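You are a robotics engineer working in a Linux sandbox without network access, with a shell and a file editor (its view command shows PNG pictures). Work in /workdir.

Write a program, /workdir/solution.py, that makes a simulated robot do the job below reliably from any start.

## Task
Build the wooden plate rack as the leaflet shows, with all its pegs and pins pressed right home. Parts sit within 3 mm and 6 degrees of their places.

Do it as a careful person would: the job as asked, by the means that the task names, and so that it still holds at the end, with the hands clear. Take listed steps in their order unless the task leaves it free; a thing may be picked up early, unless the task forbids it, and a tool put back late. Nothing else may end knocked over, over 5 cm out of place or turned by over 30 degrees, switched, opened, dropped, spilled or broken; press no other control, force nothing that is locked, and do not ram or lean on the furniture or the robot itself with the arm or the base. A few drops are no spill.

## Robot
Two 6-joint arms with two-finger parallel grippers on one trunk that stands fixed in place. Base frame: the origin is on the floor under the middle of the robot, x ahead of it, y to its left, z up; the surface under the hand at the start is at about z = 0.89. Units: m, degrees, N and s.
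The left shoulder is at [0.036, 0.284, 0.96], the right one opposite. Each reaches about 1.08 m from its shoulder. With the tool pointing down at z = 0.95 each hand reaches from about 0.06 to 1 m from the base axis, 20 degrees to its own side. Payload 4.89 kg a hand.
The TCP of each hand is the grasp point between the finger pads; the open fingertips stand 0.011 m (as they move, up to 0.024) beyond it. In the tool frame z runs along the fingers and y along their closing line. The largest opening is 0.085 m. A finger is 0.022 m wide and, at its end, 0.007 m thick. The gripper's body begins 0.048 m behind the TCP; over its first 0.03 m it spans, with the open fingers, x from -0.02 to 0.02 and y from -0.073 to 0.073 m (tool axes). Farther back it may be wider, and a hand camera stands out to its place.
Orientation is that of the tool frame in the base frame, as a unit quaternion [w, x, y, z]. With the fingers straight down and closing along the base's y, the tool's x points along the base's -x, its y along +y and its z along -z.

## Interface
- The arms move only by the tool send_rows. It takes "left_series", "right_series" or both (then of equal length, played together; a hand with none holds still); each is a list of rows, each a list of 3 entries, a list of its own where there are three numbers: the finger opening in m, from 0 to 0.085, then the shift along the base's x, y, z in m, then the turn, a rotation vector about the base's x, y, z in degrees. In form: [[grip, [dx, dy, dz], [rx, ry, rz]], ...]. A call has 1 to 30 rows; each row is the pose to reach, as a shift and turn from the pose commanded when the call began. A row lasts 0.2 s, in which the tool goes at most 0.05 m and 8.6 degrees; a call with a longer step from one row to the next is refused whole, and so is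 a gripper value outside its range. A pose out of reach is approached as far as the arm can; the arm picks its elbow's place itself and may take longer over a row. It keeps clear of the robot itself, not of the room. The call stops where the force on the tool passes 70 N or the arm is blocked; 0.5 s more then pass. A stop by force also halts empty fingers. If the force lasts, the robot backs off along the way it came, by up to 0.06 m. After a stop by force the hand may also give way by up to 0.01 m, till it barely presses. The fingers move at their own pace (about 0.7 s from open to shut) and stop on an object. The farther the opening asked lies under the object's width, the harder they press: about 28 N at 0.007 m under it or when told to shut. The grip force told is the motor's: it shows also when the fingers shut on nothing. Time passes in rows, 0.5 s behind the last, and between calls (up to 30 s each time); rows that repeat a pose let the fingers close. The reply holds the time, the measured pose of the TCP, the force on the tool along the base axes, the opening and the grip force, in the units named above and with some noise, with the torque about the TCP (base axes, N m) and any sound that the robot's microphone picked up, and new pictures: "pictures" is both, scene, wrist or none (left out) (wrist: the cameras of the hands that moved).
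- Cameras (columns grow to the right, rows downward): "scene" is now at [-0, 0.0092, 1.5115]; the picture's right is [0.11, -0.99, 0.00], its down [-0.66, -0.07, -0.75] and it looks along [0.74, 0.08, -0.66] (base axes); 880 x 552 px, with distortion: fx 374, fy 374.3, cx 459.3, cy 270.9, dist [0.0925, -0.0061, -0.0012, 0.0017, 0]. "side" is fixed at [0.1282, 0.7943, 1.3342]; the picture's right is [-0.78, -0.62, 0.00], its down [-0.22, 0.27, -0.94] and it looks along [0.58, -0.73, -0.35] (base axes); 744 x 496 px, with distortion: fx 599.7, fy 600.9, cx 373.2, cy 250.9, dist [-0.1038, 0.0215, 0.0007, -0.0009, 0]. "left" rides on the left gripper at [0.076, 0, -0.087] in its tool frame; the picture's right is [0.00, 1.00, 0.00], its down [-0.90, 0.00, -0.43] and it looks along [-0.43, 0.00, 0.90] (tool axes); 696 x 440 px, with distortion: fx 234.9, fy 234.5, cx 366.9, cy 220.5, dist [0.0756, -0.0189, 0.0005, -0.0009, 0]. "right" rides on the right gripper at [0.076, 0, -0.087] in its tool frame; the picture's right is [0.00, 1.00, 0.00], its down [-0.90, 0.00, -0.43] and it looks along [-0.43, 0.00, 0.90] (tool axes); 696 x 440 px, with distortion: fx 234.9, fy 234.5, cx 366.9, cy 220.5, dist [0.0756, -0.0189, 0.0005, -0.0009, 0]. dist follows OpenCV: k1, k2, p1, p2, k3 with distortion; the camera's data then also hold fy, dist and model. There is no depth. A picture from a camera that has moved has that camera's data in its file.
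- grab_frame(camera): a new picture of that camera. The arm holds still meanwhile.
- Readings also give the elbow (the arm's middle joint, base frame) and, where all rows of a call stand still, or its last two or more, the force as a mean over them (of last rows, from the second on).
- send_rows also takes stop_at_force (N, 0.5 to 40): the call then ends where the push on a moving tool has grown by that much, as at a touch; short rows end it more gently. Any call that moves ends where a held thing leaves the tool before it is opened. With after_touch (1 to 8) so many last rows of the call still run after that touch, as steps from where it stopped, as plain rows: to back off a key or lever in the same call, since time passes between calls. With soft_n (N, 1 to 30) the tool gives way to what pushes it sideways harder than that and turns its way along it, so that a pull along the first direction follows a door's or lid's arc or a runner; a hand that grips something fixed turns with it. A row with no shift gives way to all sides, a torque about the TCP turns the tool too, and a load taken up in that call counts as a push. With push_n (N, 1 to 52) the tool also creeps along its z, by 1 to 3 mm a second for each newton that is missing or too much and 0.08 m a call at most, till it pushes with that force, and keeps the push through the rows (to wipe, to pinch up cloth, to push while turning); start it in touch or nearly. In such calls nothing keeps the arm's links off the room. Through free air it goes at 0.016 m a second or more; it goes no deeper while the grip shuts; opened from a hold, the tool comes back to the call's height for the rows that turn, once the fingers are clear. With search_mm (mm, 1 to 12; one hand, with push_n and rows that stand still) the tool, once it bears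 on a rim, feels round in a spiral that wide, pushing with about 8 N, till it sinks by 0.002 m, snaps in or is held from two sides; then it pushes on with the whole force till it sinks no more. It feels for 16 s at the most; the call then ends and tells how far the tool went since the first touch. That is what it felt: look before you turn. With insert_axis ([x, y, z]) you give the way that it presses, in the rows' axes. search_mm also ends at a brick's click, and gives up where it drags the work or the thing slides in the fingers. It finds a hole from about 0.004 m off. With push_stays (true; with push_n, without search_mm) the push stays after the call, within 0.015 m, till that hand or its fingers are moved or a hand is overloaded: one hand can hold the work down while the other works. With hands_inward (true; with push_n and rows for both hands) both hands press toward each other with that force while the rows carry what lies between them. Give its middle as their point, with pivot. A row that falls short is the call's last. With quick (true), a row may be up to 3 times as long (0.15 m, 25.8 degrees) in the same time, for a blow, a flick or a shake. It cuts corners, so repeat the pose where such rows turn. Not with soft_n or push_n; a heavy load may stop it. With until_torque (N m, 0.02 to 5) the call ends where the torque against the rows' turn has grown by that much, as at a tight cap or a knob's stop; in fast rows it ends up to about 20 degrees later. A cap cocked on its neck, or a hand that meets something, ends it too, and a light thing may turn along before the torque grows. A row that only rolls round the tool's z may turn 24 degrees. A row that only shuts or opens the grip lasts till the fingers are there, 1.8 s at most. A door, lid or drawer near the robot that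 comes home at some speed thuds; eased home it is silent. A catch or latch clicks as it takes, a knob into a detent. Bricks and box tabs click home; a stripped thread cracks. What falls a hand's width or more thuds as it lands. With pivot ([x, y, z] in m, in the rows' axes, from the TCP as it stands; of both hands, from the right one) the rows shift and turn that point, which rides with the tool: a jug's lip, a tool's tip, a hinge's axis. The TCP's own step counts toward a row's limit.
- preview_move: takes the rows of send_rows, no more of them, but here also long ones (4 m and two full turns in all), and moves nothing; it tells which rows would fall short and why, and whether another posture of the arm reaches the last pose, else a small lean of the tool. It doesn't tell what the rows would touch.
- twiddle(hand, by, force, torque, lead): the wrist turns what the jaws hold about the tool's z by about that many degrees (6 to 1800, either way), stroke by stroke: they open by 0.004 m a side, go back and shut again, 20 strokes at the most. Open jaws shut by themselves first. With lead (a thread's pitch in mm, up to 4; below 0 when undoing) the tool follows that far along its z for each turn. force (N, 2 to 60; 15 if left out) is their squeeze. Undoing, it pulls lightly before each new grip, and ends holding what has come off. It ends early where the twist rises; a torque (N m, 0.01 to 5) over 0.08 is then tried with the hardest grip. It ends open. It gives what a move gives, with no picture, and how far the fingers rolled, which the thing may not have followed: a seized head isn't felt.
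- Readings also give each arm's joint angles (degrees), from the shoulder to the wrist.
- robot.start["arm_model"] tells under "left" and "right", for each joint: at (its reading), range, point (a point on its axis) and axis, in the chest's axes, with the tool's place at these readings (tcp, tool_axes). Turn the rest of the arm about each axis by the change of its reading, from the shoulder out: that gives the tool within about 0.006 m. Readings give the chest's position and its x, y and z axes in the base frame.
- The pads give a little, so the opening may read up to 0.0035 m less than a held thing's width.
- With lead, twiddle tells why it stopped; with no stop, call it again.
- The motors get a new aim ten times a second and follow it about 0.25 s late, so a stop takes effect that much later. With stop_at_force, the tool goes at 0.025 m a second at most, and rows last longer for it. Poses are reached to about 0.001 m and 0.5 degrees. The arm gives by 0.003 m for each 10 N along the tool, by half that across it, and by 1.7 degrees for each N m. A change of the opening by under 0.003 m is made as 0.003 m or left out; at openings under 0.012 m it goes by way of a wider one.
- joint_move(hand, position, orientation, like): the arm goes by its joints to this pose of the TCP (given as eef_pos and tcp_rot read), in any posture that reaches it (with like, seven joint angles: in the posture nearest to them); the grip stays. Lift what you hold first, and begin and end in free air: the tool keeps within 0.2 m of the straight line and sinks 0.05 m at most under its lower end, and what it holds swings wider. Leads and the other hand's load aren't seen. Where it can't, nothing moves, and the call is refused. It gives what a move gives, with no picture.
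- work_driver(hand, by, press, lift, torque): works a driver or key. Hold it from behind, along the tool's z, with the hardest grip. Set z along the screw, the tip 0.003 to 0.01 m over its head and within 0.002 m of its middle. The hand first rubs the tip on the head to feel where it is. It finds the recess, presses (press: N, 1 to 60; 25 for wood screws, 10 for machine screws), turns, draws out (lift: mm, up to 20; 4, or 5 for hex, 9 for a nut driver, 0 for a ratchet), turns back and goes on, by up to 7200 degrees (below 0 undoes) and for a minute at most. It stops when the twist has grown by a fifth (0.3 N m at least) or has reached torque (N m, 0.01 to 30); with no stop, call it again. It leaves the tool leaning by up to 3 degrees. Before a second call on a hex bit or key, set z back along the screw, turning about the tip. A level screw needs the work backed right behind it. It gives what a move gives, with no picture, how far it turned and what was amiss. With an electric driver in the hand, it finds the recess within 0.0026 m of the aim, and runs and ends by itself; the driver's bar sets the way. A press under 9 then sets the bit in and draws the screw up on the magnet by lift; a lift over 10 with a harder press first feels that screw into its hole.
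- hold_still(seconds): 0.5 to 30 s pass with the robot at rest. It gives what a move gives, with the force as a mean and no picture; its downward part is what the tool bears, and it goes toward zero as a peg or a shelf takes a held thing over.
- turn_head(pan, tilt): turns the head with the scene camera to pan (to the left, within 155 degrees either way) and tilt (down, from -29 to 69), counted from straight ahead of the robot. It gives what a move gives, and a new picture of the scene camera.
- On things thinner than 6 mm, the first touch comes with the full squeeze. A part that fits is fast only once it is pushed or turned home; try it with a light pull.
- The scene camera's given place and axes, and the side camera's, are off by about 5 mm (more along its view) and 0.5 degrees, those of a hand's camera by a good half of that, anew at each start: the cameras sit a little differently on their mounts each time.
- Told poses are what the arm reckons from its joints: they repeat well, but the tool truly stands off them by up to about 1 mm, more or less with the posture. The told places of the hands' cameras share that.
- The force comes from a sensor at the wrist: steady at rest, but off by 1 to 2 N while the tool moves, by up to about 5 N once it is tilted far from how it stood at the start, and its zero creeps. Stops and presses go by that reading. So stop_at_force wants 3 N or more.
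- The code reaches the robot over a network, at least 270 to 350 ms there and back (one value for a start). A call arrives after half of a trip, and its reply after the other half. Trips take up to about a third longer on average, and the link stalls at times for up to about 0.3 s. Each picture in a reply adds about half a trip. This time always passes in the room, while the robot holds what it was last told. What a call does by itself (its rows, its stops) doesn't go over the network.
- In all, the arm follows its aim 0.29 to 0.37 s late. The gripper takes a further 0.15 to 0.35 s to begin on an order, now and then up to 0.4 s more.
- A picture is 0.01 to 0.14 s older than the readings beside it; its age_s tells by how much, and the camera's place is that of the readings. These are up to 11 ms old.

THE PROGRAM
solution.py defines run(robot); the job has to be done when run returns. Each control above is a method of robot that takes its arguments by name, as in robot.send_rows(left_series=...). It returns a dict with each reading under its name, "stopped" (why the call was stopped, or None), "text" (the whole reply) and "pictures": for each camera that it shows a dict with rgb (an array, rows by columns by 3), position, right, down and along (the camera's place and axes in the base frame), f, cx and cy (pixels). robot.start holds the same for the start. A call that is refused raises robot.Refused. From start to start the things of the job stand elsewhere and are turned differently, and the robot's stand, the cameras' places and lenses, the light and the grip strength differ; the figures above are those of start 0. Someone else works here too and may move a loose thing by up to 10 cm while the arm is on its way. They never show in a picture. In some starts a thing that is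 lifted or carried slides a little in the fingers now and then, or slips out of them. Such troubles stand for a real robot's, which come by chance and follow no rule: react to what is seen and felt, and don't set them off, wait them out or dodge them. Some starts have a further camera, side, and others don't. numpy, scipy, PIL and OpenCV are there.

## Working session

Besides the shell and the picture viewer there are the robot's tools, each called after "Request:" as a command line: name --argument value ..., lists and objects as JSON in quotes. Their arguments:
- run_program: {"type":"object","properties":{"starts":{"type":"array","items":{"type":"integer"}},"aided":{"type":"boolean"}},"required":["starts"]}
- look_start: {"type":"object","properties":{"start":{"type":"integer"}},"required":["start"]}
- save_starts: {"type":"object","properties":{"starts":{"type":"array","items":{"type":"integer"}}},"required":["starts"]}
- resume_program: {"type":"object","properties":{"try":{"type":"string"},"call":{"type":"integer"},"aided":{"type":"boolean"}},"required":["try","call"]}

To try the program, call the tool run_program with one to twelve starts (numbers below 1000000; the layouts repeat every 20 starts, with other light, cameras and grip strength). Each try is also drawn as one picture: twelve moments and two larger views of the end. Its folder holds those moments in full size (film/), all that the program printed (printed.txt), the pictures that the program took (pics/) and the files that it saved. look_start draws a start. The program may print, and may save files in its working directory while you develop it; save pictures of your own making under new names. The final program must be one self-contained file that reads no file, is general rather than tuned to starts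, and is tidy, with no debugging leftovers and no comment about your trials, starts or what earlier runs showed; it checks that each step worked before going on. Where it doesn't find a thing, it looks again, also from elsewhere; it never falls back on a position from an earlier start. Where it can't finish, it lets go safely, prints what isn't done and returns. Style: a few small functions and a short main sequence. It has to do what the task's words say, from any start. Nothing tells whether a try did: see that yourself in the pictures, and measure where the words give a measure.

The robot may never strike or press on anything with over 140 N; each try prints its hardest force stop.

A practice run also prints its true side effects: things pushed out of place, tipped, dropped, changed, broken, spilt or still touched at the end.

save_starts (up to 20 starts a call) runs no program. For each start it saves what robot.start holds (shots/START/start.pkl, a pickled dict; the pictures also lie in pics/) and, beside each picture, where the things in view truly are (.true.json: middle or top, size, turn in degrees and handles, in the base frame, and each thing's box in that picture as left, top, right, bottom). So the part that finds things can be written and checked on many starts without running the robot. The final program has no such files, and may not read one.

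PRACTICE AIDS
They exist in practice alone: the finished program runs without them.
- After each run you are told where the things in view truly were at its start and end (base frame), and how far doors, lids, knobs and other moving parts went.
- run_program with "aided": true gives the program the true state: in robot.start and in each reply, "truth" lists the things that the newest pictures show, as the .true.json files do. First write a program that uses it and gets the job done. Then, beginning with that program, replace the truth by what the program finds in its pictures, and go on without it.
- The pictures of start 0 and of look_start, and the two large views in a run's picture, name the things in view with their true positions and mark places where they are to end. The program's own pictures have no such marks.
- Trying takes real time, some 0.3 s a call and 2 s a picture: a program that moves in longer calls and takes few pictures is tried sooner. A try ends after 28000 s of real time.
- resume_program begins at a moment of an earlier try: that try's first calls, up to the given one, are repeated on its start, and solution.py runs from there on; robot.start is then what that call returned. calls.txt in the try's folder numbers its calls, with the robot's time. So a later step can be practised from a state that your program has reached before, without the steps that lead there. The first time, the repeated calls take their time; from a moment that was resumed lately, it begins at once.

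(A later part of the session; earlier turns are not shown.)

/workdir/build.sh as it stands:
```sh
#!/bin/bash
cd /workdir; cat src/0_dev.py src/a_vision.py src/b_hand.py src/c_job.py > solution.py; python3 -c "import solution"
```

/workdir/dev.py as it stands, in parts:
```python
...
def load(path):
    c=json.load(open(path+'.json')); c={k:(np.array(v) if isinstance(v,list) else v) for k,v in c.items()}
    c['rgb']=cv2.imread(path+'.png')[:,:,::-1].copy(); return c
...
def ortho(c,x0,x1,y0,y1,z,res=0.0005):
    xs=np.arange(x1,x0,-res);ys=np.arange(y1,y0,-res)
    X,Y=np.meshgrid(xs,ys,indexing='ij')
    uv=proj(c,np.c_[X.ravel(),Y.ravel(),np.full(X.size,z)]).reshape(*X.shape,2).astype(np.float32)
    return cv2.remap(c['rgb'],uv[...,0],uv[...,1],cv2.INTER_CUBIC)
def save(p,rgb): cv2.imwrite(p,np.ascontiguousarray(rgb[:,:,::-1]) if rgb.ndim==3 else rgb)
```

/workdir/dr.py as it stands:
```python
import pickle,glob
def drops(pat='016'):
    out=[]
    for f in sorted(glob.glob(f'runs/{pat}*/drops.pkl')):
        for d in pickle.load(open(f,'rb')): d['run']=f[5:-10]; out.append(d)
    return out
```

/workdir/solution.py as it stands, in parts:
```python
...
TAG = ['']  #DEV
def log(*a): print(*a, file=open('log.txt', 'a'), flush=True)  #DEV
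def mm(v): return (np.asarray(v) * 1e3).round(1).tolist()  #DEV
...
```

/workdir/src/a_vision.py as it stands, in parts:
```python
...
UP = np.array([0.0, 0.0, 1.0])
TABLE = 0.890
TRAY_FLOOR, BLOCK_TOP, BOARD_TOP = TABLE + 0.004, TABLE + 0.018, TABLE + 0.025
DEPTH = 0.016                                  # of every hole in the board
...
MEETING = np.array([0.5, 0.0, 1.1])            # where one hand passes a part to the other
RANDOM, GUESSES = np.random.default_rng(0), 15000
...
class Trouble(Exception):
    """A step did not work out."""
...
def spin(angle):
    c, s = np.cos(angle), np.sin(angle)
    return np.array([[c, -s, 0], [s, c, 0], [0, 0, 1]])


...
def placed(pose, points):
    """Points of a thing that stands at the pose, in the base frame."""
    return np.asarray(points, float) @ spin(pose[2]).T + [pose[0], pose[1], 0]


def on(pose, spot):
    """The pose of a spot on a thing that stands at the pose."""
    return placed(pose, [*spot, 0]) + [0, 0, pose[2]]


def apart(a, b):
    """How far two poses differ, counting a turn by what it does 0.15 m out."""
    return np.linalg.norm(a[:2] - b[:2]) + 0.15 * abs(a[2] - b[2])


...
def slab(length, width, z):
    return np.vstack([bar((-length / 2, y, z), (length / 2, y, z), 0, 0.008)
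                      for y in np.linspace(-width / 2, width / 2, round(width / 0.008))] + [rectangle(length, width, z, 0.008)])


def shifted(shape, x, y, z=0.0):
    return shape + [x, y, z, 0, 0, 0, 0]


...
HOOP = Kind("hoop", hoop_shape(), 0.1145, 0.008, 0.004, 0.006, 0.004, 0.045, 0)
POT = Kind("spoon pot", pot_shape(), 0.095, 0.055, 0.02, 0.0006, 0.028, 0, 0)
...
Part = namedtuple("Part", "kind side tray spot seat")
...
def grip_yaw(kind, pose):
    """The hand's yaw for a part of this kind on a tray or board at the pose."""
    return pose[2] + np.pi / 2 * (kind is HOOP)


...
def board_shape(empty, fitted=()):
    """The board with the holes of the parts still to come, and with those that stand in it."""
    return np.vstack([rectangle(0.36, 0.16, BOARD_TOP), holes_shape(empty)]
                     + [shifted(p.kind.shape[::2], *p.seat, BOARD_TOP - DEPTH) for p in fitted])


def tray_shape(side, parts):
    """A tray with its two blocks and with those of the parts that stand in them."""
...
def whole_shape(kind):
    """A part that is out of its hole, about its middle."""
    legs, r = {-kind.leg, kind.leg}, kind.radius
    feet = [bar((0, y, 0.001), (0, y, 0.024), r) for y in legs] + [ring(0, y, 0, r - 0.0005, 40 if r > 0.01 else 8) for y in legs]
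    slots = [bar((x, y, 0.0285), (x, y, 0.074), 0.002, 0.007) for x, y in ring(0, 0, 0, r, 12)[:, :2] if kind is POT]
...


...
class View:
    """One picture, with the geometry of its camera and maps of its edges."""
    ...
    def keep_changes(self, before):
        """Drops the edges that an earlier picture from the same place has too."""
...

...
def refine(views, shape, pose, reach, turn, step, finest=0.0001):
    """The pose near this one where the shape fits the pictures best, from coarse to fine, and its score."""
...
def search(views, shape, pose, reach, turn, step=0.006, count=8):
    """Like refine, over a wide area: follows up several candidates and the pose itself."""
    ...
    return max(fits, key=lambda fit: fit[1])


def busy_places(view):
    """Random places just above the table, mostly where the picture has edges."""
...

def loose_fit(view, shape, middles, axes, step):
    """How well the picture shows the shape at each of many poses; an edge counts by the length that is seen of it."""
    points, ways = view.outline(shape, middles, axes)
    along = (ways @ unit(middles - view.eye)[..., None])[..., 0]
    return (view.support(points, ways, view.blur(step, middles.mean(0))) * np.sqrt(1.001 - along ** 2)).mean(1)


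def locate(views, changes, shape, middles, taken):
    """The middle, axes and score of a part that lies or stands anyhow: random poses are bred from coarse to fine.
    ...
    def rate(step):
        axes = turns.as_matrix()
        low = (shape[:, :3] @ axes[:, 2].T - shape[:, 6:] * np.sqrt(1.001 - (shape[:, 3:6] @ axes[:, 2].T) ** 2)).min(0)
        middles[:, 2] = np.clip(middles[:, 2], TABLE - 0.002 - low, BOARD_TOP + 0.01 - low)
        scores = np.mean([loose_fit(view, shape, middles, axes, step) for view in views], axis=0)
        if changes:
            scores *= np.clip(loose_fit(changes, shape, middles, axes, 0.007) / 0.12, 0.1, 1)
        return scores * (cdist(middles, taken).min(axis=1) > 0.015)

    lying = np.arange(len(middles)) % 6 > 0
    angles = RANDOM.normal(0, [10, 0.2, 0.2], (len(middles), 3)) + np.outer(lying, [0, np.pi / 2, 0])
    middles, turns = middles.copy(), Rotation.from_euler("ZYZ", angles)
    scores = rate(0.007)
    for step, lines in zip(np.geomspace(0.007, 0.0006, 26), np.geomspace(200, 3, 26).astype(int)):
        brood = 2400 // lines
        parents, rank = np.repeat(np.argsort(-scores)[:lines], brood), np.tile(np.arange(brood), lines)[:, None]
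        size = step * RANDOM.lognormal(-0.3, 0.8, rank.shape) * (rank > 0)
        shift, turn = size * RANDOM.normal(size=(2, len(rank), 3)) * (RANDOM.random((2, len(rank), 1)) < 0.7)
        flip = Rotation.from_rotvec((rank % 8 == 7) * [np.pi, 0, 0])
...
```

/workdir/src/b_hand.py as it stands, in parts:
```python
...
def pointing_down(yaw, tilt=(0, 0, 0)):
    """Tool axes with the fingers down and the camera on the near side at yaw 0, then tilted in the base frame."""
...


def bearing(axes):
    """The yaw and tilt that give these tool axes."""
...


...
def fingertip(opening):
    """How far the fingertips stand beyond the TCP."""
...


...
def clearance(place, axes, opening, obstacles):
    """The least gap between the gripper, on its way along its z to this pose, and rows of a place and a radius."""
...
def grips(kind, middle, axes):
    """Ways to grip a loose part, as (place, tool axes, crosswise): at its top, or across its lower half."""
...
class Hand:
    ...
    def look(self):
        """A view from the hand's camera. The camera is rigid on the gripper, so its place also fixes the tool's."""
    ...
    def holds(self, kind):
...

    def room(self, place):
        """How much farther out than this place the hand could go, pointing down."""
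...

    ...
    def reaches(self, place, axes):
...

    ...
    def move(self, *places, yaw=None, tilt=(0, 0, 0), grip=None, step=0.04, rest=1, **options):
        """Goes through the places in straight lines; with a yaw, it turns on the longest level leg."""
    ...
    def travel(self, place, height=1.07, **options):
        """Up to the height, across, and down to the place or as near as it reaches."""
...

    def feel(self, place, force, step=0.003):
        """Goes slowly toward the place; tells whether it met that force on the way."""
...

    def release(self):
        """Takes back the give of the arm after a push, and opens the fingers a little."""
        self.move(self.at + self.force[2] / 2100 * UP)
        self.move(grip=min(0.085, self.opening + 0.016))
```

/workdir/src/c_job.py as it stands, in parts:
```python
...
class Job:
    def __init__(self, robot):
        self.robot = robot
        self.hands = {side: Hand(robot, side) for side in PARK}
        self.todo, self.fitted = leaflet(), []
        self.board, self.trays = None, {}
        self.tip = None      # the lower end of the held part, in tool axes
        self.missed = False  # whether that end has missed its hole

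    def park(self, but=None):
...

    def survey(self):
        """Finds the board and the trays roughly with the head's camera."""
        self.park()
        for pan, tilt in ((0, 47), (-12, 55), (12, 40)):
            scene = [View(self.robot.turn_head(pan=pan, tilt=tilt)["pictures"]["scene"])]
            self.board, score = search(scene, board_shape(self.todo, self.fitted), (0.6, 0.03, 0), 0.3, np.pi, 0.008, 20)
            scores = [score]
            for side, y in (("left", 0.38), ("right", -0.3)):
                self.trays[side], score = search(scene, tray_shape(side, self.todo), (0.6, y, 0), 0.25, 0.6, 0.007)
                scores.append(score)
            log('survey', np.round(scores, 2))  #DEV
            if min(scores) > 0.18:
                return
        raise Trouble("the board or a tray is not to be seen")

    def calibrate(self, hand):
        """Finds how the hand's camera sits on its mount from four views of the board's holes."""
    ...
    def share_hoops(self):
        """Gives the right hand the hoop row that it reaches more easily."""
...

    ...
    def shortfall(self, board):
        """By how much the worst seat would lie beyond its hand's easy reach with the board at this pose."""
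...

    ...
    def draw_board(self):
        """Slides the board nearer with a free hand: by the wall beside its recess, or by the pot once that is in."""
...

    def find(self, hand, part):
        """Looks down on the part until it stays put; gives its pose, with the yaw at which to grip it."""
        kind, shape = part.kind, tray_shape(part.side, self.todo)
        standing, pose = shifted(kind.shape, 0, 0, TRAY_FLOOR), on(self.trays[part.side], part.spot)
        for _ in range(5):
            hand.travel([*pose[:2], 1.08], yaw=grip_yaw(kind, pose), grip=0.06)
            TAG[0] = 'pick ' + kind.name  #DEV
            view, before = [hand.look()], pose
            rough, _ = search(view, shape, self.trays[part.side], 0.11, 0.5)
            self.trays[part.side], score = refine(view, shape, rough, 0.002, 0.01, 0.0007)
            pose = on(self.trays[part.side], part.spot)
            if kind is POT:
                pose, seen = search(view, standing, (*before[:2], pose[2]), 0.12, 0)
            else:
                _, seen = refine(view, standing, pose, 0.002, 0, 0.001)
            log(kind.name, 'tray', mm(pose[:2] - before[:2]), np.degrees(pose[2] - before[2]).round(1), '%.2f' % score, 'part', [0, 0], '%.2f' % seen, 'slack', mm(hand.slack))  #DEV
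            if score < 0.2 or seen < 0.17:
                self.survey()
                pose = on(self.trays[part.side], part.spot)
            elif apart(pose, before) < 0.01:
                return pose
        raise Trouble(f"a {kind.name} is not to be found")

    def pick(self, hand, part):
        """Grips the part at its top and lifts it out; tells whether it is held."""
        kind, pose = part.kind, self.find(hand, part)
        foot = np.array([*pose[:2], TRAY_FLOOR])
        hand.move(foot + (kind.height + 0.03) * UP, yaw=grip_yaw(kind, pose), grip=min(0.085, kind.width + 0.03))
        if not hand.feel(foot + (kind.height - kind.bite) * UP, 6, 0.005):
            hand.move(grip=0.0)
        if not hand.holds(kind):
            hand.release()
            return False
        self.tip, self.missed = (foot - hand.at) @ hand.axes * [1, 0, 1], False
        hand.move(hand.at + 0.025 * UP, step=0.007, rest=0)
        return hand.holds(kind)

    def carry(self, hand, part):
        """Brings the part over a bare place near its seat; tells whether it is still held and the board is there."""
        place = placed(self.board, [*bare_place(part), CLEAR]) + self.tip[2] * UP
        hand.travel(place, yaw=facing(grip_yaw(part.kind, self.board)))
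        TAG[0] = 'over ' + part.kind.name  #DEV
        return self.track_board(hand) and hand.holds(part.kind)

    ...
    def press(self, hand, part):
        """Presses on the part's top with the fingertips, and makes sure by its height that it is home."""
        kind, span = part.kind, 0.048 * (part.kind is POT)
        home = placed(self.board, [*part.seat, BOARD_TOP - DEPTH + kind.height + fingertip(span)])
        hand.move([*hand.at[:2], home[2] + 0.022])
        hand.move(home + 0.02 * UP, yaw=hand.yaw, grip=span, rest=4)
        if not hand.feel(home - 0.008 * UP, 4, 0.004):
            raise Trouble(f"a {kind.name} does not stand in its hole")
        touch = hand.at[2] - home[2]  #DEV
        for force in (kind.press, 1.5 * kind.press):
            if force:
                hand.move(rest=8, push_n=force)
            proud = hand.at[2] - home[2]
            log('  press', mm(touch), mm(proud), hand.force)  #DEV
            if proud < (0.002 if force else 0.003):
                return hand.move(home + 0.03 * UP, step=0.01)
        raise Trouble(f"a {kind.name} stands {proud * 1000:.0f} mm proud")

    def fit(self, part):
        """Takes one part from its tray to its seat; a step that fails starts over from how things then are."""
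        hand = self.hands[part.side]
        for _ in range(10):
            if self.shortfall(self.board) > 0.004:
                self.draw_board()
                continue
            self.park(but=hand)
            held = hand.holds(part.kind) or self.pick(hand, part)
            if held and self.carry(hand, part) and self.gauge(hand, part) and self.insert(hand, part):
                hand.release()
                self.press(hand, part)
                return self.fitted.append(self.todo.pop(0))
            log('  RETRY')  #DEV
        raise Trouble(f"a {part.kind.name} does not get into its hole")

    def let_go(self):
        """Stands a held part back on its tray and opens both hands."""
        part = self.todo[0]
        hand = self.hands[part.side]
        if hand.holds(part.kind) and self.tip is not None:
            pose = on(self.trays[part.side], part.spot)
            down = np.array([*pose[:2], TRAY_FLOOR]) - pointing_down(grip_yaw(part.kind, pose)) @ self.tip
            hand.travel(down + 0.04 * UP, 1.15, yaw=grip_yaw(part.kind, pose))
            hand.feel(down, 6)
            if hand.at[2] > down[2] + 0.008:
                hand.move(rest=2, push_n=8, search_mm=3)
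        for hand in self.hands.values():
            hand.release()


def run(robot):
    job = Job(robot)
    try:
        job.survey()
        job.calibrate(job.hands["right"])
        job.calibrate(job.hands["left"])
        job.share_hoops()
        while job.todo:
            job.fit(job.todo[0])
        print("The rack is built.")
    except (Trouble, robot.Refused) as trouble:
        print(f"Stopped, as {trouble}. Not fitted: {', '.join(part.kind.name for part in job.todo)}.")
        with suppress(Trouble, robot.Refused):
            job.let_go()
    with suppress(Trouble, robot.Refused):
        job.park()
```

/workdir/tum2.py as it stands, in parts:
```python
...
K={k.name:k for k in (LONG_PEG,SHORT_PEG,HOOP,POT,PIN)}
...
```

```bash
cd /workdir && python3 - <<'E'
s=open('src/a_vision.py').read()
s=s.replace('''        low = (shape[:, :3] @ axes''','''        middles[:, :2] = np.clip(middles[:, :2], *bounds)
        low = (shape[:, :3] @ axes''')
s=s.replace('''    lying = np.arange(len(middles)) % 6 > 0
''','''    bounds, lying = np.percentile(middles[:, :2], (0, 100), axis=0), np.arange(len(middles)) % 6 > 0
''')
s=s.replace('''def loose_fit(''','''def places_near(place):
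    return place + RANDOM.uniform(-0.016, 0.016, (GUESSES, 3))


def loose_fit(''')
open('src/a_vision.py','w').write(s)

s=open('src/b_hand.py').read()
s=s.replace('''    def release(self):''','''    def approach(self, place, axes, grip=None):
        """Feels its way down to just behind the place, then along the fingers; gives the distance that is left."""
        behind = place - 0.05 * axes[:, 2]
        self.travel([*behind[:2], max(behind[2], 1.09)], grip=grip, **bearing(axes))
        if not self.feel(behind, 6, 0.005):
            self.feel(place, 5)
        return np.linalg.norm(place - self.at)

    def release(self):''')
open('src/b_hand.py','w').write(s)

s=open('src/c_job.py').read()
s=s.replace('''        self.tip = None ''','''        self.before = None   # the head's picture from before the present part was taken
        self.tip = None ''')
s=s.replace('''    def survey(self):''','''    def overview(self, pan=0, tilt=47):
        self.park()
        return self.robot.turn_head(pan=pan, tilt=tilt)["pictures"]["scene"]

    def survey(self):''')
s=s.replace('''        self.park()
        for pan, tilt in ((0, 47), (-12, 55), (12, 40)):
            scene = [View(self.robot.turn_head(pan=pan, tilt=tilt)["pictures"]["scene"])]''','''        for pan, tilt in ((0, 47), (-12, 55), (12, 40)):
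            scene = [View(self.overview(pan, tilt))]''')
a=s.index("    def find(self"); b=s.index("    def carry(self")
s=s[:a]+'''    def find(self, hand, part):
        """Looks down on the part's tray; gives the pose at which the part stands there, or None."""
        kind, shape = part.kind, tray_shape(part.tray, self.todo)
        standing, pose = shifted(kind.shape, 0, 0, TRAY_FLOOR), on(self.trays[part.tray], part.spot)
        for _ in range(5):
            hand.travel([*pose[:2], 1.08], yaw=grip_yaw(kind, pose), grip=0.06)
            TAG[0] = 'pick ' + kind.name  #DEV
            view, before = [hand.look()], pose
            rough, _ = search(view, shape, self.trays[part.tray], 0.11, 0.5)
            self.trays[part.tray], score = refine(view, shape, rough, 0.002, 0.01, 0.0007)
            pose = on(self.trays[part.tray], part.spot)
            if kind is POT:
                pose, seen = search(view, standing, (*before[:2], pose[2]), 0.12, 0)
            else:
                _, seen = refine(view, standing, pose, 0.002, 0, 0.001)
            log(kind.name, 'tray', mm(pose[:2] - before[:2]), np.degrees(pose[2] - before[2]).round(1), '%.2f' % score, 'part', [0, 0], '%.2f' % seen, 'slack', mm(hand.slack))  #DEV
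            if score < 0.2:
                self.survey()
                pose = on(self.trays[part.tray], part.spot)
            elif seen < 0.2:
                return None
            elif apart(pose, before) < 0.01:
                return pose
        return None

    def pick(self, hand, part):
        """Grips the part at its top and lifts it off its tray; tells whether it is held."""
        kind, pose = part.kind, self.find(hand, part)
        if pose is None:
            return False
        foot = np.array([*pose[:2], TRAY_FLOOR])
        hand.move(foot + (kind.height + 0.03) * UP, yaw=grip_yaw(kind, pose), grip=min(0.085, kind.width + 0.03))
        TAG[0] = 'hover ' + kind.name  #DEV
        near, seen = refine([hand.look()], shifted(kind.shape, 0, 0, TRAY_FLOOR), pose, 0.003, 0, 0.001)
        log('  hover', mm(near - pose)[:2], '%.2f' % seen, kind.name)  #DEV
        if seen < 0.15:
            return False
        if not hand.feel(foot + (kind.height - kind.bite) * UP, 6, 0.005):
            hand.move(grip=0.0)
        if not hand.holds(kind):
            hand.release()
            return False
        self.tip, self.missed = (foot - hand.at) @ hand.axes * [1, 0, 1], False
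        hand.move(hand.at + 0.025 * UP, step=0.007, rest=0)
        return hand.holds(kind)

    def others(self):
        """Kind and foot of all parts but the present one, with the turn of what they stand in."""
        return ([(p.kind, on(self.board, p.seat), BOARD_TOP - DEPTH) for p in self.fitted]
                + [(p.kind, on(self.trays[p.tray], p.spot), TRAY_FLOOR) for p in self.todo[1:]])

    def obstacles(self, near):
        things = [(shifted(kind.shape, 0, 0, z), pose) for kind, pose, z in self.others()]
        things += [(slab(0.36, 0.16, BOARD_TOP), self.board), (slab(0.3, 0.3, TABLE), near * [1, 1, 0])]
        for side, pose in self.trays.items():
            things += [(tray_shape(side, []), pose), (slab(0.125, 0.19, BLOCK_TOP), pose)]
        return np.vstack([np.c_[placed(pose, shape[:, :3]), shape[:, 6]] for shape, pose in things])

    def look_round(self, place):
        """Views of a place from three sides, by the hand that reaches it more easily."""
        hand, views = max(self.hands.values(), key=lambda hand: hand.room(place)), []
        self.park(but=hand)
        TAG[0] = 'round'  #DEV
        for yaw in (-1.4, 1.4, 0):
            hand.travel(placed([*place[:2], yaw], [-0.05, 0, 1.07]), yaw=yaw, grip=0.085)
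            views.append(hand.look())
        return views

    def seek(self, part):
        """The middle and axes of a part that fell or leans: where the table has changed, or else near its spot."""
        changes = View(self.overview())
        seen, _ = refine([changes], board_shape(self.todo, self.fitted), self.board, 0.02, 0.03, 0.004)
        changes.eye[:2] += (self.board - seen)[:2]
        changes.keep_changes(self.before)
        shape, busy = whole_shape(part.kind), busy_places(changes)
        taken = [[*pose[:2], z + kind.height / 2] for kind, pose, z in self.others()]
        spot = placed(self.trays[part.tray], [*part.spot, TRAY_FLOOR + part.kind.height / 2])
        fallen, _, _ = locate([changes], None, shape, busy, taken)
        for middle, guesses, witness in ((fallen, busy, changes), (spot, places_near(spot), None)):
            for _ in range(2):
                middle, axes, score = locate(self.look_round(middle), witness, shape, guesses, taken)
                log('  seek', witness is not None, mm(middle), axes[:, 2].round(2), '%.2f' % score)  #DEV
                guesses = places_near(middle)
            if score > 0.13:
                return middle, axes
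        raise Trouble(f"a {part.kind.name} is not to be found")

    def choose_grip(self, part, middle, axes):
        """The clearest, most upright grip within reach, best one that leaves the part in its own hand."""
        options, obstacles = [], self.obstacles(middle)
        for (place, tool, crosswise), hand in product(grips(part.kind, middle, axes), self.hands.values()):
            if tool[2, 2] < -0.45 and hand.room(place) > -0.1:
                gap = min(0.002, clearance(place, tool, part.kind.width + 0.016, obstacles))
                cost = np.arccos(-tool[2, 2]) - 250 * gap + 0.5 * crosswise + 0.3 * ((hand.side == part.side) == crosswise)
                options.append((cost + 0.1 * tool[0, 0] + RANDOM.uniform(0, 0.1), hand, place, tool, crosswise))
        self.park()
        for _, hand, place, tool, crosswise in sorted(options, key=lambda option: option[0]):
            if hand.reaches(place, tool) and hand.reaches(np.array([*place[:2], 1.09]), tool):
                log('  grip', hand.side, 'cross' if crosswise else 'top', mm(place), 'yaw %.0f tilt %.0f' % (np.degrees(bearing(tool)['yaw']), np.degrees(np.arccos(-tool[2, 2]))), 'gap', mm(clearance(place, tool, part.kind.width + 0.016, obstacles)), 'cost %.2f' % _)  #DEV
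                return hand, place, tool, crosswise
        raise Trouble(f"a {part.kind.name} lies out of reach")

    def pass_on(self, giver, kind, inside):
        """The other hand takes the top of a part that is held crosswise, its middle at inside; gives who holds it."""
        taker, way = (self.hands["left"], 1) if giver.side == "right" else (self.hands["right"], -1)
        giver.travel(MEETING, yaw=way * np.pi / 2, tilt=[way * np.pi / 4, 0, 0])
        top = giver.at + giver.axes @ (inside - [kind.height / 2 - kind.bite, 0, 0])
        left = taker.approach(top, pointing_down(0, [-way * np.pi / 4, 0, 0]), min(0.085, kind.width + 0.03))
        if left < 0.004:
            taker.move(grip=0.0)
        log('  pass', mm(inside), mm(left), taker.opening, taker.force, giver.opening)  #DEV
        holder, free = (taker, giver) if taker.holds(kind) else (giver, taker)
        free.move(grip=min(0.085, kind.width + 0.03))
        free.move(free.at - 0.1 * free.axes[:, 2], step=0.02)
        self.park(but=holder)
        return holder

    def retrieve(self, part):
        """Takes up a part that fell or leans, so that a hand holds it by its top; tells whether one does."""
        kind, (middle, axes) = part.kind, self.seek(part)
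        hand, place, tool, crosswise = self.choose_grip(part, middle, axes)
        gripped, extra = (kind._replace(width=2 * kind.radius), 0.01) if crosswise else (kind, 0)
        left = hand.approach(place + extra * tool[:, 2], tool, kind.width + 0.016)
        if left < extra + 0.007:
            hand.move(hand.at - 0.0015 * bool(hand.stopped) * tool[:, 2])
            hand.move(grip=0.0)
        log('  took', mm(left), hand.opening, hand.force)  #DEV
        inside, low = (middle - hand.at) @ hand.axes, hand.at
        snagged = hand.holds(gripped) and (hand.feel(low - 0.02 * tool[:, 2], 12) or hand.feel([*hand.at[:2], 1.1], 12, 0.005))
        if hand.holds(gripped) and not snagged:
            holder = self.pass_on(hand, kind, inside) if crosswise else hand
            if holder is not hand or not crosswise:
                self.todo[0] = part._replace(side=holder.side)
                self.tip, self.missed = (kind.height - kind.bite) * UP, True
                return holder.holds(kind)
            hand.approach(low, tool)
        log('  gave up', snagged, hand.opening)  #DEV
        hand.release()
        hand.feel(hand.at - 0.04 * tool[:, 2], 12)
        return False

'''+s[b:]
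s=s.replace('''        """Presses on the part's top with the fingertips, and makes sure by its height that it is home."""
        kind, span = part.kind, 0.048 * (part.kind is POT)
''','''        """Lets the part go and presses on its top until its height shows it home; tells whether it stands there."""
        kind, span = part.kind, 0.048 * (part.kind is POT)
        hand.release()
''')
s=s.replace('''            raise Trouble(f"a {kind.name} does not stand in its hole")
''','''            return False
''')
s=s.replace('''                return hand.move(home + 0.03 * UP, step=0.01)
''','''                hand.move(home + 0.03 * UP, step=0.01)
                return True
''')
a=s.index("    def fit(self"); b=s.index("    def let_go(self")
s=s[:a]+'''    def take(self):
        """Gets the next part into a hand, from its tray or from where it fell; tells whether it is held."""
        part = self.todo[0]
        hand = self.hands[part.side]
        self.park(but=hand)
        return hand.holds(part.kind) or any(self.pick(hand, part) for _ in range(2)) or self.retrieve(part)

    def fit_next(self):
        """Brings the next part to its seat; a step that fails starts over from how things then are."""
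        self.before = self.overview()
        for _ in range(10):
            if self.shortfall(self.board) > 0.004:
                self.draw_board()
                self.before = self.overview()
            elif self.take() and self.shortfall(self.board) <= 0.004:
                part = self.todo[0]
                if all(step(self.hands[part.side], part) for step in (self.carry, self.gauge, self.insert, self.press)):
                    return self.fitted.append(self.todo.pop(0))
                log('  RETRY')  #DEV
        raise Trouble(f"a {self.todo[0].kind.name} does not get into its hole")

'''+s[b:]
s=s.replace("pose = on(self.trays[part.side], part.spot)\n            down","pose = on(self.trays[part.tray], part.spot)\n            down")
s=s.replace("job.fit(job.todo[0])","job.fit_next()")
open('src/c_job.py','w').write(s)
E
cat > src/x_drop.py <<'E'


class Dropper:
    def __init__(self, robot): self.r, self.at, self.start = robot, None, robot.start
    def __getattr__(self, k): return getattr(self.r, k)
    def send_rows(self, **kw):
        for k in ('left_series', 'right_series'):
            if self.at is not None and k in kw and len(kw[k]) > 8:
                for row in kw[k][int(self.at * len(kw[k])):]: row[0] = self.wide
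                self.at = None
        return self.r.send_rows(**kw)
    def turn_head(self, **kw):
        r = self.r.turn_head(**kw); self.truth = r.get('truth'); return r


class DropJob(Job):
    drop = False
    def carry(self, hand, part):
        if self.drop:
            self.drop = False
            self.robot.at = self.rng.uniform(0.2, 0.7); self.robot.wide = min(0.085, part.kind.width + 0.03)
            log('DROP', len(self.fitted), part.kind.name, '%.2f' % self.robot.at, hand.time)
            self.was = self.robot.truth
        return Job.carry(self, hand, part)
    def look_round(self, place):
        if self.robot.truth and getattr(self, 'was', None):
            new = [t for t in self.robot.truth if self.todo[0].kind.name in t['name']]
            new = max(new, key=lambda t: min([np.linalg.norm(np.subtract(t['centre'], o['centre'])) for o in self.was if o['name'] == t['name']] + [1]), default=None)
            if new: log('  TRUE', mm(new['centre']), new['tilt'])
            self.robot.truth = None
        return Job.look_round(self, place)


def run(robot):
    robot = Dropper(robot)
    job = DropJob(robot)
    rng = job.rng = np.random.default_rng(int(abs(robot.start['left_eef_pos'][0]) * 1e4))
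    job.survey(); job.calibrate(job.hands["right"]); job.calibrate(job.hands["left"]); job.share_hoops()
    plan = set(rng.choice(6, 2, replace=False)) | set(6 + rng.choice(4, 2, replace=False)) | {10 + rng.integers(2), 12, 13 + rng.integers(2)}
    for i in range(15):
        job.drop = i in plan
        try:
            job.fit_next()
            if i in plan: log('RECOVERED', i)
        except Trouble as t:
            log('TROUBLE', i, t); job.let_go(); job.todo.pop(0)
    job.park()
E
./build.sh; cat src/x_drop.py >> solution.py
```

```text
(no output)
```

Request:
run_program --starts '[3,7]' --aided true

```text
start 3: the program ran to its end; ended at 2326 s after 977 calls; force stops 0; side effects: pr cup on the floor; picture: runs/017_start3/film.png
truly, at the start (base frame, m): plate rack board middle [0.592, -0.051, 0.902], turned -173.0 degrees; steel hoop middle [0.732, 0.36, 0.952], turned 9.0 degrees; steel hoop middle [0.76, -0.295, 0.951], turned 0.0 degrees; steel spoon pot middle [0.748, -0.43, 0.941], turned -90.0 degrees; long peg middle [0.572, 0.402, 0.951], turned -81.0 degrees; long peg middle [0.582, 0.337, 0.951], turned -81.0 degrees; long peg middle [0.592, 0.272, 0.951], turned -81.0 degrees; long peg middle [0.648, 0.414, 0.951], turned -81.0 degrees; long peg middle [0.658, 0.349, 0.951], turned -81.0 degrees; long peg middle [0.668, 0.283, 0.951], turned -81.0 degrees; short peg middle [0.608, -0.234, 0.929], turned -90.0 degrees; short peg middle [0.608, -0.3, 0.929], turned -90.0 degrees; short peg middle [0.608, -0.366, 0.929], turned -90.0 degrees; short peg middle [0.685, -0.234, 0.929], turned -90.0 degrees; green-tipped pin middle [0.685, -0.3, 0.946], turned -90.0 degrees; green-tipped pin middle [0.685, -0.366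, 0.946], turned -90.0 degrees
truly, at the end (base frame, m): plate rack board middle [0.561, -0.031, 0.902], turned -178.0 degrees; steel hoop middle [0.723, -0.025, 0.957], turned -178.0 degrees; steel hoop middle [0.498, -0.033, 0.957], turned 2.0 degrees; steel spoon pot middle [0.159, -0.51, 0.028], turned -164.0 degrees; long peg middle [0.685, 0.018, 0.956], turned -88.0 degrees; long peg middle [0.688, -0.072, 0.956], turned -88.0 degrees; long peg middle [0.647, 0.017, 0.956], turned 103.0 degrees; long peg middle [0.65, -0.073, 0.956], turned -27.0 degrees; long peg middle [0.609, 0.016, 0.956], turned -88.0 degrees; long peg middle [0.612, -0.074, 0.956], turned -87.0 degrees; short peg middle [0.571, 0.014, 0.934], turned -88.0 degrees; short peg middle [0.574, -0.076, 0.934], turned -88.0 degrees; short peg middle [0.533, 0.013, 0.934], turned -111.0 degrees; short peg middle [0.536, -0.077, 0.934], turned -167.0 degrees; green-tipped pin middle [0.46, -0.067, 0.922], turned -121.0 degrees; green-tipped pin middle [0.407, 0.015, 0.951], turned -88.0 degrees

start 7: the program ran to its end; ended at 1790 s after 780 calls; force stops 0; side effects: none; picture: runs/017_start7/film.png
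truly, at the start (base frame, m): plate rack board middle [0.505, 0.09, 0.902], turned -9.0 degrees; steel hoop middle [0.644, 0.352, 0.952], turned -3.0 degrees; steel hoop middle [0.66, -0.245, 0.951], turned 0.0 degrees; steel spoon pot middle [0.648, -0.38, 0.941], turned -90.0 degrees; long peg middle [0.496, 0.425, 0.951], turned -93.0 degrees; long peg middle [0.492, 0.359, 0.951], turned -93.0 degrees; long peg middle [0.489, 0.293, 0.951], turned -93.0 degrees; long peg middle [0.573, 0.421, 0.951], turned -93.0 degrees; long peg middle [0.569, 0.355, 0.951], turned -93.0 degrees; long peg middle [0.566, 0.289, 0.951], turned -93.0 degrees; short peg middle [0.508, -0.184, 0.929], turned -90.0 degrees; short peg middle [0.508, -0.25, 0.929], turned -90.0 degrees; short peg middle [0.508, -0.316, 0.929], turned -90.0 degrees; short peg middle [0.585, -0.184, 0.929], turned -90.0 degrees; green-tipped pin middle [0.585, -0.25, 0.946], turned -90.0 degrees; green-tipped pin middle [0.585, -0.316, 0.946], turned -90.0 degrees
truly, at the end (base frame, m): plate rack board middle [0.505, 0.09, 0.902], turned -9.0 degrees; steel hoop middle [0.569, 0.08, 0.957], turned -9.0 degrees; steel hoop middle [0.345, 0.115, 0.957], turned 171.0 degrees; steel spoon pot middle [0.637, 0.103, 0.946], turned 81.0 degrees; long peg middle [0.375, 0.065, 0.956], turned -150.0 degrees; long peg middle [0.389, 0.154, 0.956], turned -111.0 degrees; long peg middle [0.412, 0.059, 0.956], turned -99.0 degrees; long peg middle [0.427, 0.148, 0.956], turned 17.0 degrees; long peg middle [0.45, 0.053, 0.956], turned -100.0 degrees; long peg middle [0.464, 0.142, 0.956], turned -128.0 degrees; short peg middle [0.487, 0.047, 0.934], turned 79.0 degrees; short peg middle [0.502, 0.136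, 0.934], turned -99.0 degrees; short peg middle [0.525, 0.041, 0.934], turned 136.0 degrees; short peg middle [0.539, 0.13, 0.934], turned -99.0 degrees; green-tipped pin middle [0.599, 0.022, 0.951], turned -99.0 degrees; green-tipped pin middle [0.648, 0.014, 0.951], turned 69.0 degrees
```

```bash
cd /workdir && ./build.sh; cat > lg.sh <<'E'
#!/bin/bash
# recovery lines of the logs
for f in runs/$1*/log.txt; do echo "== $f"; awk '/^DROP/{on=1} /^(RECOVERED|TROUBLE)/{print; on=0} on && !/^  (board|hover|pushed)/ && !/ tray / && !/snap/ && !/thud/ {print substr($0,1,110)}' $f | awk '/^  tip/{if(p)next; p=1; print substr($0,1,38); next} {p=0; print}'; done
E
chmod +x lg.sh; ./lg.sh 017
```

```text
== runs/017_start3/log.txt
DROP 2 long peg 0.62 260.6
  RETRY
  TRUE [640.0, 95.0, 910.0] 75
  seek True [639.4, 94.4, 911.0] [ 0.14 -0.96  0.26] 0.29
  seek True [639.4, 94.5, 910.5] [ 0.14 -0.96  0.26] 0.29
  grip right cross [641.1, 81.2, 935.9] yaw 98 tilt 15 gap 6.1 cost 0.28
  took 0.7 0.0116 [-0.3, -0.1, -0.3]
  pass [-19.8, 0.1, 10.6] 0.8 0.0116 [0.9, -2.6, 1.7] 0.0116
  tip [0.5, 0.3, 101.0] 0.07 0.09 far 
  touch True 1.6 [0.0, 0.0, 0.2]
  tip [1.1, 0.1, 99.4] 0.10 0.10 far [
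  in 1.2 xy [0.7, -0.2] [-0.1, 0.0, -0.4] True
  SEARCH 11.9 xy [0.8, -0.6] [-0.1, 0.2, 0.7]
  press 0.7 0.1 [-0.5, -0.7, 31.2]
RECOVERED 2
DROP 3 long peg 0.32 434.2
  RETRY
  TRUE [663.0, 215.0, 906.0] 101
  seek True [662.3, 214.8, 906.2] [-0.33 -0.92 -0.2 ] 0.32
  seek True [662.3, 215.3, 906.6] [-0.33 -0.92 -0.19] 0.32
  grip right cross [654.9, 193.4, 923.7] yaw 70 tilt 11 gap 7.3 cost 0.16
  took 1.9 0.0116 [2.2, -1.1, 5.0]
  pass [-19.0, 0.9, 13.3] 0.7 0.012 [1.4, -2.4, 1.8] 0.0116
  tip [-0.8, -0.3, 101.0] 0.15 0.15 fa
  touch True 1.0 [0.1, -0.2, 0.8]
  tip [-0.9, -0.4, 100.0] 0.13 0.13 fa
  in 11.9 xy [0.3, -0.1] [-0.4, 0.0, 0.0] True
  press 1.4 0.2 [-0.5, -0.1, 31.9]
RECOVERED 3
DROP 8 short peg 0.61 864.7
  RETRY
  TRUE [549.0, -86.0, 950.0] 0
  seek True [550.3, -85.1, 949.2] [-0.   -0.01  1.  ] 0.25
  seek True [550.1, -85.3, 949.0] [-0.   -0.01  1.  ] 0.28
  grip right top [550.0, -85.5, 970.0] yaw 21 tilt 1 gap 6.9 cost -0.57
  took 0.9 0.012 [-0.1, 0.0, -0.1]
  tip [-0.7, 0.1, 56.0] 0.42 0.42 far 
  touch True 1.4 [-0.1, 0.0, 0.8]
  tip [-0.0, 0.0, 54.6] 0.40 0.40 far 
  in 11.8 xy [0.2, -0.1] [0.8, 0.1, -0.8] True
  press 0.8 -0.0 [-0.7, -0.3, 30.5]
RECOVERED 8
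DROP 9 short peg 0.23 1000.3
  RETRY
  TRUE [401.0, -227.0, 896.0] 90
  seek True [401.5, -226.3, 895.1] [-0.11 -0.99 -0.01] 0.44
  seek True [401.4, -226.8, 895.6] [-0.1  -0.99 -0.05] 0.44
  grip left cross [402.3, -209.9, 917.6] yaw -96 tilt 4 gap 3.4 cost 0.11
  took 7.4 0.0116 [-0.2, -0.3, 0.6]
  pass [-18.3, -0.2, 19.6] 0.4 0.0116 [0.3, 0.7, 3.2] 0.0116
  tip [-2.1, 0.1, 56.0] 0.36 0.36 far 
  touch True -0.7 [-0.5, -0.4, 0.8]
  tip [-2.1, 0.4, 56.7] 0.35 0.35 far 
  in 11.9 xy [0.6, 0.2] [-0.9, 0.1, -0.1] True
  press 0.6 -0.0 [-1.8, 0.3, 32.4]
RECOVERED 9
DROP 11 hoop 0.34 1221.8
  RETRY
  TRUE [779.0, 53.0, 907.0] 90
  seek True [779.8, 55.3, 907.3] [-0.01 -1.    0.  ] 0.22
  seek True [779.8, 55.3, 908.1] [-0.01 -1.   -0.01] 0.22
  grip left cross [743.1, 81.4, 941.6] yaw -90 tilt 17 gap 11.8 cost 0.32
  took 0.6 0.0076 [0.0, 0.9, 2.1]
  pass [-26.7, 43.8, 11.7] 0.9 0.0076 [0.9, 0.7, 1.3] 0.0076
  tip [-2.6, 0.5, 110.5] 0.19 0.21 far
  touch True -0.9 [-0.2, 0.5, 0.3]
  tip [-3.9, 0.5, 111.4] 0.22 0.22 far
  in 15.1 xy [0.6, 0.5] [-0.2, 1.3, 1.0] True
  press -0.0 -0.0 [-0.2, 0.0, 0.5]
RECOVERED 11
DROP 12 spoon pot 0.57 1400.2
  RETRY
  TRUE [159.0, -510.0, 28.0] 90
  seek True [650.3, -395.6, 951.7] [ 1.    0.02 -0.01] 0.03
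  seek True [642.0, -391.1, 953.0] [1.   0.03 0.05] 0.03
  seek False [758.0, -414.7, 918.8] [ 0.03  1.   -0.07] 0.08
  seek False [758.0, -412.4, 920.4] [ 0.02  0.99 -0.11] 0.07
TROUBLE 12 a spoon pot is not to be found
DROP 12 green-tipped pin 0.58 1535.1
  RETRY
  TRUE [459.0, -68.0, 922.0] 88
  seek True [459.1, -66.9, 922.4] [-0.85  0.53  0.03] 0.37
  seek True [459.4, -67.0, 922.5] [-0.85  0.53  0.03] 0.36
  grip right cross [458.8, -82.0, 938.6] yaw 148 tilt 39 gap -6.6 cost 3.23
  took 21.1 0.0336 [-0.1, 1.4, 1.3]
  gave up False 0.0336
  TRUE [459.0, -68.0, 922.0] 88
  seek True [459.2, -67.1, 922.5] [-0.85  0.53  0.03] 0.37
  seek True [459.4, -67.1, 922.7] [-0.85  0.53  0.03] 0.35
  grip right cross [459.0, -81.9, 939.0] yaw 148 tilt 38 gap -6.0 cost 3.10
  took 20.3 0.0336 [-0.1, 0.9, 0.9]
  gave up False 0.0336
  TRUE [459.0, -68.0, 922.0] 88
  seek True [459.1, -67.0, 922.3] [-0.85  0.53  0.03] 0.36
  seek True [459.4, -67.2, 922.2] [-0.85  0.53  0.03] 0.36
  grip right cross [459.2, -81.8, 938.7] yaw 148 tilt 37 gap -6.2 cost 3.10
  took 20.8 0.0344 [0.1, 1.2, 0.4]
  gave up False 0.0344
  TRUE [459.0, -68.0, 922.0] 88
  seek True [459.0, -66.9, 922.6] [-0.85  0.53  0.04] 0.36
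  seek True [459.1, -67.0, 922.4] [-0.85  0.53  0.03] 0.35
  grip right cross [466.2, -83.2, 940.3] yaw 148 tilt 29 gap -6.4 cost 3.00
  took 16.7 0.0 [-0.2, 0.6, 2.6]
  gave up False 0.0
  TRUE [459.0, -68.0, 922.0] 88
  seek True [459.5, -66.7, 922.5] [-0.85  0.53  0.03] 0.36
  seek True [459.5, -66.8, 922.5] [-0.85  0.53  0.03] 0.36
  grip right cross [460.4, -79.7, 940.3] yaw 147 tilt 30 gap -4.9 cost 2.67
  took 17.2 0.034 [-0.2, 0.9, 1.0]
  gave up False 0.034
  TRUE [459.0, -68.0, 922.0] 88
  seek True [459.4, -66.7, 922.6] [-0.85  0.53  0.03] 0.36
  seek True [459.3, -66.9, 922.4] [-0.85  0.53  0.02] 0.36
  grip right cross [458.7, -81.8, 938.7] yaw 147 tilt 38 gap -6.4 cost 3.16
  took 20.4 0.034 [0.2, 0.8, 0.9]
  gave up False 0.034
  TRUE [459.0, -68.0, 922.0] 88
  seek True [459.6, -66.7, 922.6] [-0.85  0.53  0.03] 0.36
  seek True [459.4, -66.8, 922.5] [-0.85  0.53  0.03] 0.36
  grip right cross [460.7, -79.0, 940.7] yaw 147 tilt 28 gap -7.6 cost 3.29
  took 16.1 0.0 [0.0, 0.4, 3.0]
  gave up False 0.0
  TRUE [459.0, -67.0, 922.0] 88
  seek True [459.5, -66.3, 922.9] [-0.84  0.54  0.03] 0.36
  seek True [459.9, -66.3, 922.6] [-0.84  0.54  0.03] 0.35
  grip right cross [460.8, -78.9, 940.7] yaw 147 tilt 29 gap -6.2 cost 2.98
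  took 16.6 0.0 [-0.4, 0.5, 2.0]
  gave up False 0.0
  TRUE [459.0, -67.0, 922.0] 88
  seek True [459.9, -66.5, 922.5] [-0.84  0.54  0.03] 0.36
  seek True [459.8, -66.5, 922.3] [-0.84  0.54  0.03] 0.36
  grip right cross [467.1, -82.3, 940.4] yaw 147 tilt 27 gap -8.8 cost 3.56
  took 16.2 0.0 [-0.4, 0.4, 3.4]
  gave up False 0.0
   note right stopped in row 2 (right hand): the held thing left the tool; the commanded pose is now the measu
TROUBLE 13 a green-tipped pin does not get into its hole
== runs/017_start7/log.txt
DROP 0 long peg 0.29 81.3
  RETRY
  TRUE [427.0, 302.0, 896.0] 90
  seek True [428.2, 300.3, 895.5] [-0.18 -0.98 -0.01] 0.32
  seek True [428.2, 300.2, 895.9] [-0.19 -0.98 -0.01] 0.32
  grip right cross [423.5, 266.9, 916.7] yaw 79 tilt 4 gap 2.5 cost 0.08
  took 11.2 0.0111 [-0.3, 0.4, 0.9]
  pass [-32.8, 0.6, 24.5] 0.6 0.0119 [1.5, 0.7, 1.2] 0.0111
  tip [-1.5, -0.3, 101.0] 0.21 0.21 fa
  touch True 0.1 [0.0, -0.2, 0.6]
  tip [-1.7, -0.4, 100.9] 0.21 0.21 fa
  in 11.8 xy [0.4, -0.4] [0.5, -0.8, 0.4] True
  press 0.8 0.4 [-0.7, -0.1, 32.3]
RECOVERED 0
DROP 3 long peg 0.35 394.1
  RETRY
  TRUE [464.0, 321.0, 913.0] 108
  seek True [464.8, 319.7, 912.2] [-0.95 -0.08 -0.3 ] 0.40
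  seek True [465.1, 319.7, 912.5] [-0.95 -0.08 -0.3 ] 0.41
  grip right cross [427.2, 313.6, 922.3] yaw 6 tilt 19 gap 2.9 cost 0.25
  took 5.6 0.0119 [-1.2, -0.4, 0.0]
  pass [-32.9, 0.2, 18.3] 0.3 0.0119 [1.4, 0.9, 1.5] 0.0116
  tip [-0.8, -0.1, 101.0] 0.17 0.17 fa
  touch True -1.5 [0.5, 0.2, 0.4]
  tip [-1.5, -0.3, 102.5] 0.18 0.18 fa
  in 11.8 xy [0.2, 0.0] [0.3, -0.2, 0.2] True
  press 1.0 0.3 [-1.4, 0.8, 32.8]
RECOVERED 3
DROP 6 short peg 0.65 682.9
  RETRY
  TRUE [476.0, -94.0, 896.0] 90
  seek True [476.3, -95.5, 895.7] [-0.17 -0.98 -0.04] 0.48
  seek True [476.5, -95.0, 895.6] [0.18 0.98 0.02] 0.47
  grip left cross [470.4, -119.7, 916.2] yaw 80 tilt 5 gap 2.0 cost 0.10
  took 9.0 0.0119 [0.6, -0.1, -0.2]
  pass [-25.5, -0.2, 21.5] 0.5 0.0119 [-1.3, -0.7, -1.0] 0.0119
  tip [-0.7, -0.2, 56.0] 0.42 0.42 far
  touch True 0.5 [-0.3, 0.4, 0.4]
  tip [-0.7, -0.2, 55.5] 0.42 0.42 far
  in 12.1 xy [0.5, -0.0] [-0.1, 1.0, 0.3] True
  press 0.8 -0.0 [-1.9, -1.1, 32.9]
RECOVERED 6
DROP 8 short peg 0.36 914.0
  RETRY
  TRUE [533.0, -188.0, 914.0] 90
  seek True [533.2, -189.9, 913.7] [-0.54 -0.84 -0.  ] 0.38
  seek True [533.1, -190.0, 913.9] [-0.54 -0.84  0.01] 0.39
  grip left cross [521.1, -203.5, 935.0] yaw 57 tilt 8 gap 1.3 cost 0.25
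  took 9.2 0.0116 [0.8, 0.7, -0.5]
  pass [-17.3, 0.0, 21.5] 0.5 0.0116 [-1.0, 1.1, 0.7] 0.0116
  tip [-1.7, -0.2, 56.0] 0.41 0.41 far
  touch True 1.9 [-0.7, 0.1, 0.9]
  tip [-0.8, -0.5, 54.1] 0.39 0.39 far
  in 11.9 xy [0.2, -0.1] [-0.6, 1.0, -0.3] True
  press 0.8 -0.1 [-1.6, -0.8, 32.4]
RECOVERED 8
DROP 11 hoop 0.60 1198.6
  RETRY
  TRUE [299.0, -98.0, 894.0] 90
  seek True [302.0, -96.1, 896.0] [ 0.54 -0.84 -0.02] 0.35
  seek True [301.5, -96.3, 893.7] [ 0.53 -0.85 -0.  ] 0.33
  grip left cross [265.0, -121.3, 916.5] yaw -58 tilt 2 gap 3.0 cost 0.02
  took 8.3 0.0081 [0.8, 0.8, -0.5]
  pass [1.7, 44.9, 20.4] 0.7 0.0076 [-0.8, -1.8, -1.5] 0.0081
  tip [1.5, -0.4, 110.5] 0.26 0.26 far
  touch True 0.2 [-0.8, 0.1, 0.3]
  tip [1.5, -0.3, 110.3] 0.26 0.26 far
  in 16.2 xy [0.3, -0.1] [-0.8, 0.2, 1.0] True
  press -0.2 -0.2 [-0.4, 0.1, 1.3]
RECOVERED 11
DROP 12 spoon pot 0.21 1375.8
  RETRY
  TRUE [657.0, -411.0, 928.0] 82
  seek True [656.7, -412.3, 928.4] [ 0.16 -0.98  0.15] 0.28
  seek True [657.6, -412.3, 928.7] [ 0.16 -0.98  0.15] 0.28
  grip right cross [653.1, -387.0, 941.9] yaw -80 tilt 8 gap 20.0 cost 0.43
  took 0.6 0.0543 [-0.4, 0.1, 0.1]
  pass [-23.2, -0.7, 7.1] 0.7 0.0543 [2.1, 8.2, -0.4] 0.054
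  tip [1.1, -0.4, 75.0] 0.22 0.22 far 
  touch True -7.1 [0.9, 1.1, 0.3]
  tip [-0.6, -0.6, 82.1] 0.17 0.17 far
  in 16.0 xy [0.1, -0.3] [1.1, 1.6, -0.1] True
  press 1.5 1.5 [0.8, 0.8, 0.1]
RECOVERED 12
DROP 14 green-tipped pin 0.22 1631.7
  RETRY
  TRUE [596.0, -163.0, 914.0] 90
  seek True [595.7, -164.5, 913.8] [-0.    1.    0.01] 0.42
  seek True [595.6, -164.3, 914.2] [-0.    1.    0.01] 0.42
  grip left cross [595.5, -178.6, 935.0] yaw 90 tilt 1 gap 4.9 cost 0.02
  took 6.8 0.0116 [1.2, 1.0, -0.8]
  pass [-14.3, 0.0, 18.5] 0.6 0.0173 [0.3, -1.4, -1.6] 0.0116
  tip [0.1, -0.1, 88.0] 0.29 0.29 far 
  touch True 0.3 [-0.3, 0.3, 1.5]
  tip [0.1, -0.1, 87.7] 0.29 0.29 far 
  in 11.8 xy [-0.3, -0.3] [0.0, 0.8, 0.3] True
  press 1.5 0.3 [-1.1, -0.3, 32.2]
RECOVERED 14
```

```bash
cd /workdir && cat > gs.py <<'E'
from tum2 import *
import types
D=drops(); O=pickle.load(open('tum2.pkl','rb'))
def allgrips(kind,middle,axes):
    for flip, roll in product([np.eye(3), np.diag([1, -1, -1])], np.arange(0, 2 * np.pi, np.pi if kind is HOOP else np.pi / 12)):
        x, y, z = (axes @ flip @ spin(roll)).T
        for h, leg in product(np.arange(0.006, kind.height - 0.004 - 0.02*(kind is HOOP), 0.007), {-kind.leg, kind.leg}):
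            hh=(h-kind.height/2)*flip[2,2]
            yield middle + hh * z + leg * y + (0.002 - fingertip(kind.width)) * x, np.column_stack([-z, y, x]), True
for i,d in enumerate(D):
    if not d['views']: continue
    job=Job.__new__(Job); job.board,job.trays=d['board'],d['trays']
    mk=lambda p:Part(K[p[3]],p[0],p[0],p[1],p[2])
    job.todo,job.fitted=[mk(p) for p in d['todo']],[mk(p) for p in d['fitted']]
    m,R=O[i][3:5]; kind=K[d['name']]; ob=job.obstacles(m)
    def best(G,span): return max(clearance(p,t,span,ob) for p,t,c in G if t[2,2]<-0.45)
    a=best(grips(kind,m,R),kind.width+0.016)
    if a<0.001: print(i,d['name'],mm(m),'gap',mm(a),'narrow',mm(best(grips(kind,m,R),2*kind.radius+0.008)),'any',mm(best(allgrips(kind,m,R),2*kind.radius+0.012)))
E
python3 gs.py
```

```text
5 hoop [598.7, -44.8, 920.0] gap -0.7 narrow -0.7 any 1.3
14 hoop [694.5, -119.6, 901.5] gap 0.7 narrow 0.5 any 0.5
24 spoon pot [610.1, -210.6, 935.4] gap -3.0 narrow -1.9 any 26.5
29 short peg [464.1, 2.4, 920.6] gap -3.3 narrow -2.5 any -2.8
```

```bash
cd /workdir && python3 - <<'E'
from dev import *
from dr import drops
import solution as S
seen=set(); ims=[]
for d in drops():
    if d['run'] in seen: continue
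    seen.add(d['run']); im=ortho(d['before'],0.1,0.95,-0.65,0.65,0.89,0.0025)
    for side,p in d['trays'].items():
        q=S.placed(p,[-0.16,0,0]); cv2.circle(im,(int((0.65-q[1])/0.0025),int((0.95-q[0])/0.0025)),int(0.07/0.0025),(255,0,0),1)
    ims.append(im)
save('v/a.png',np.vstack([np.hstack(ims[:3]),np.hstack(ims[3:])]))
E
```

```text
(no output)
```

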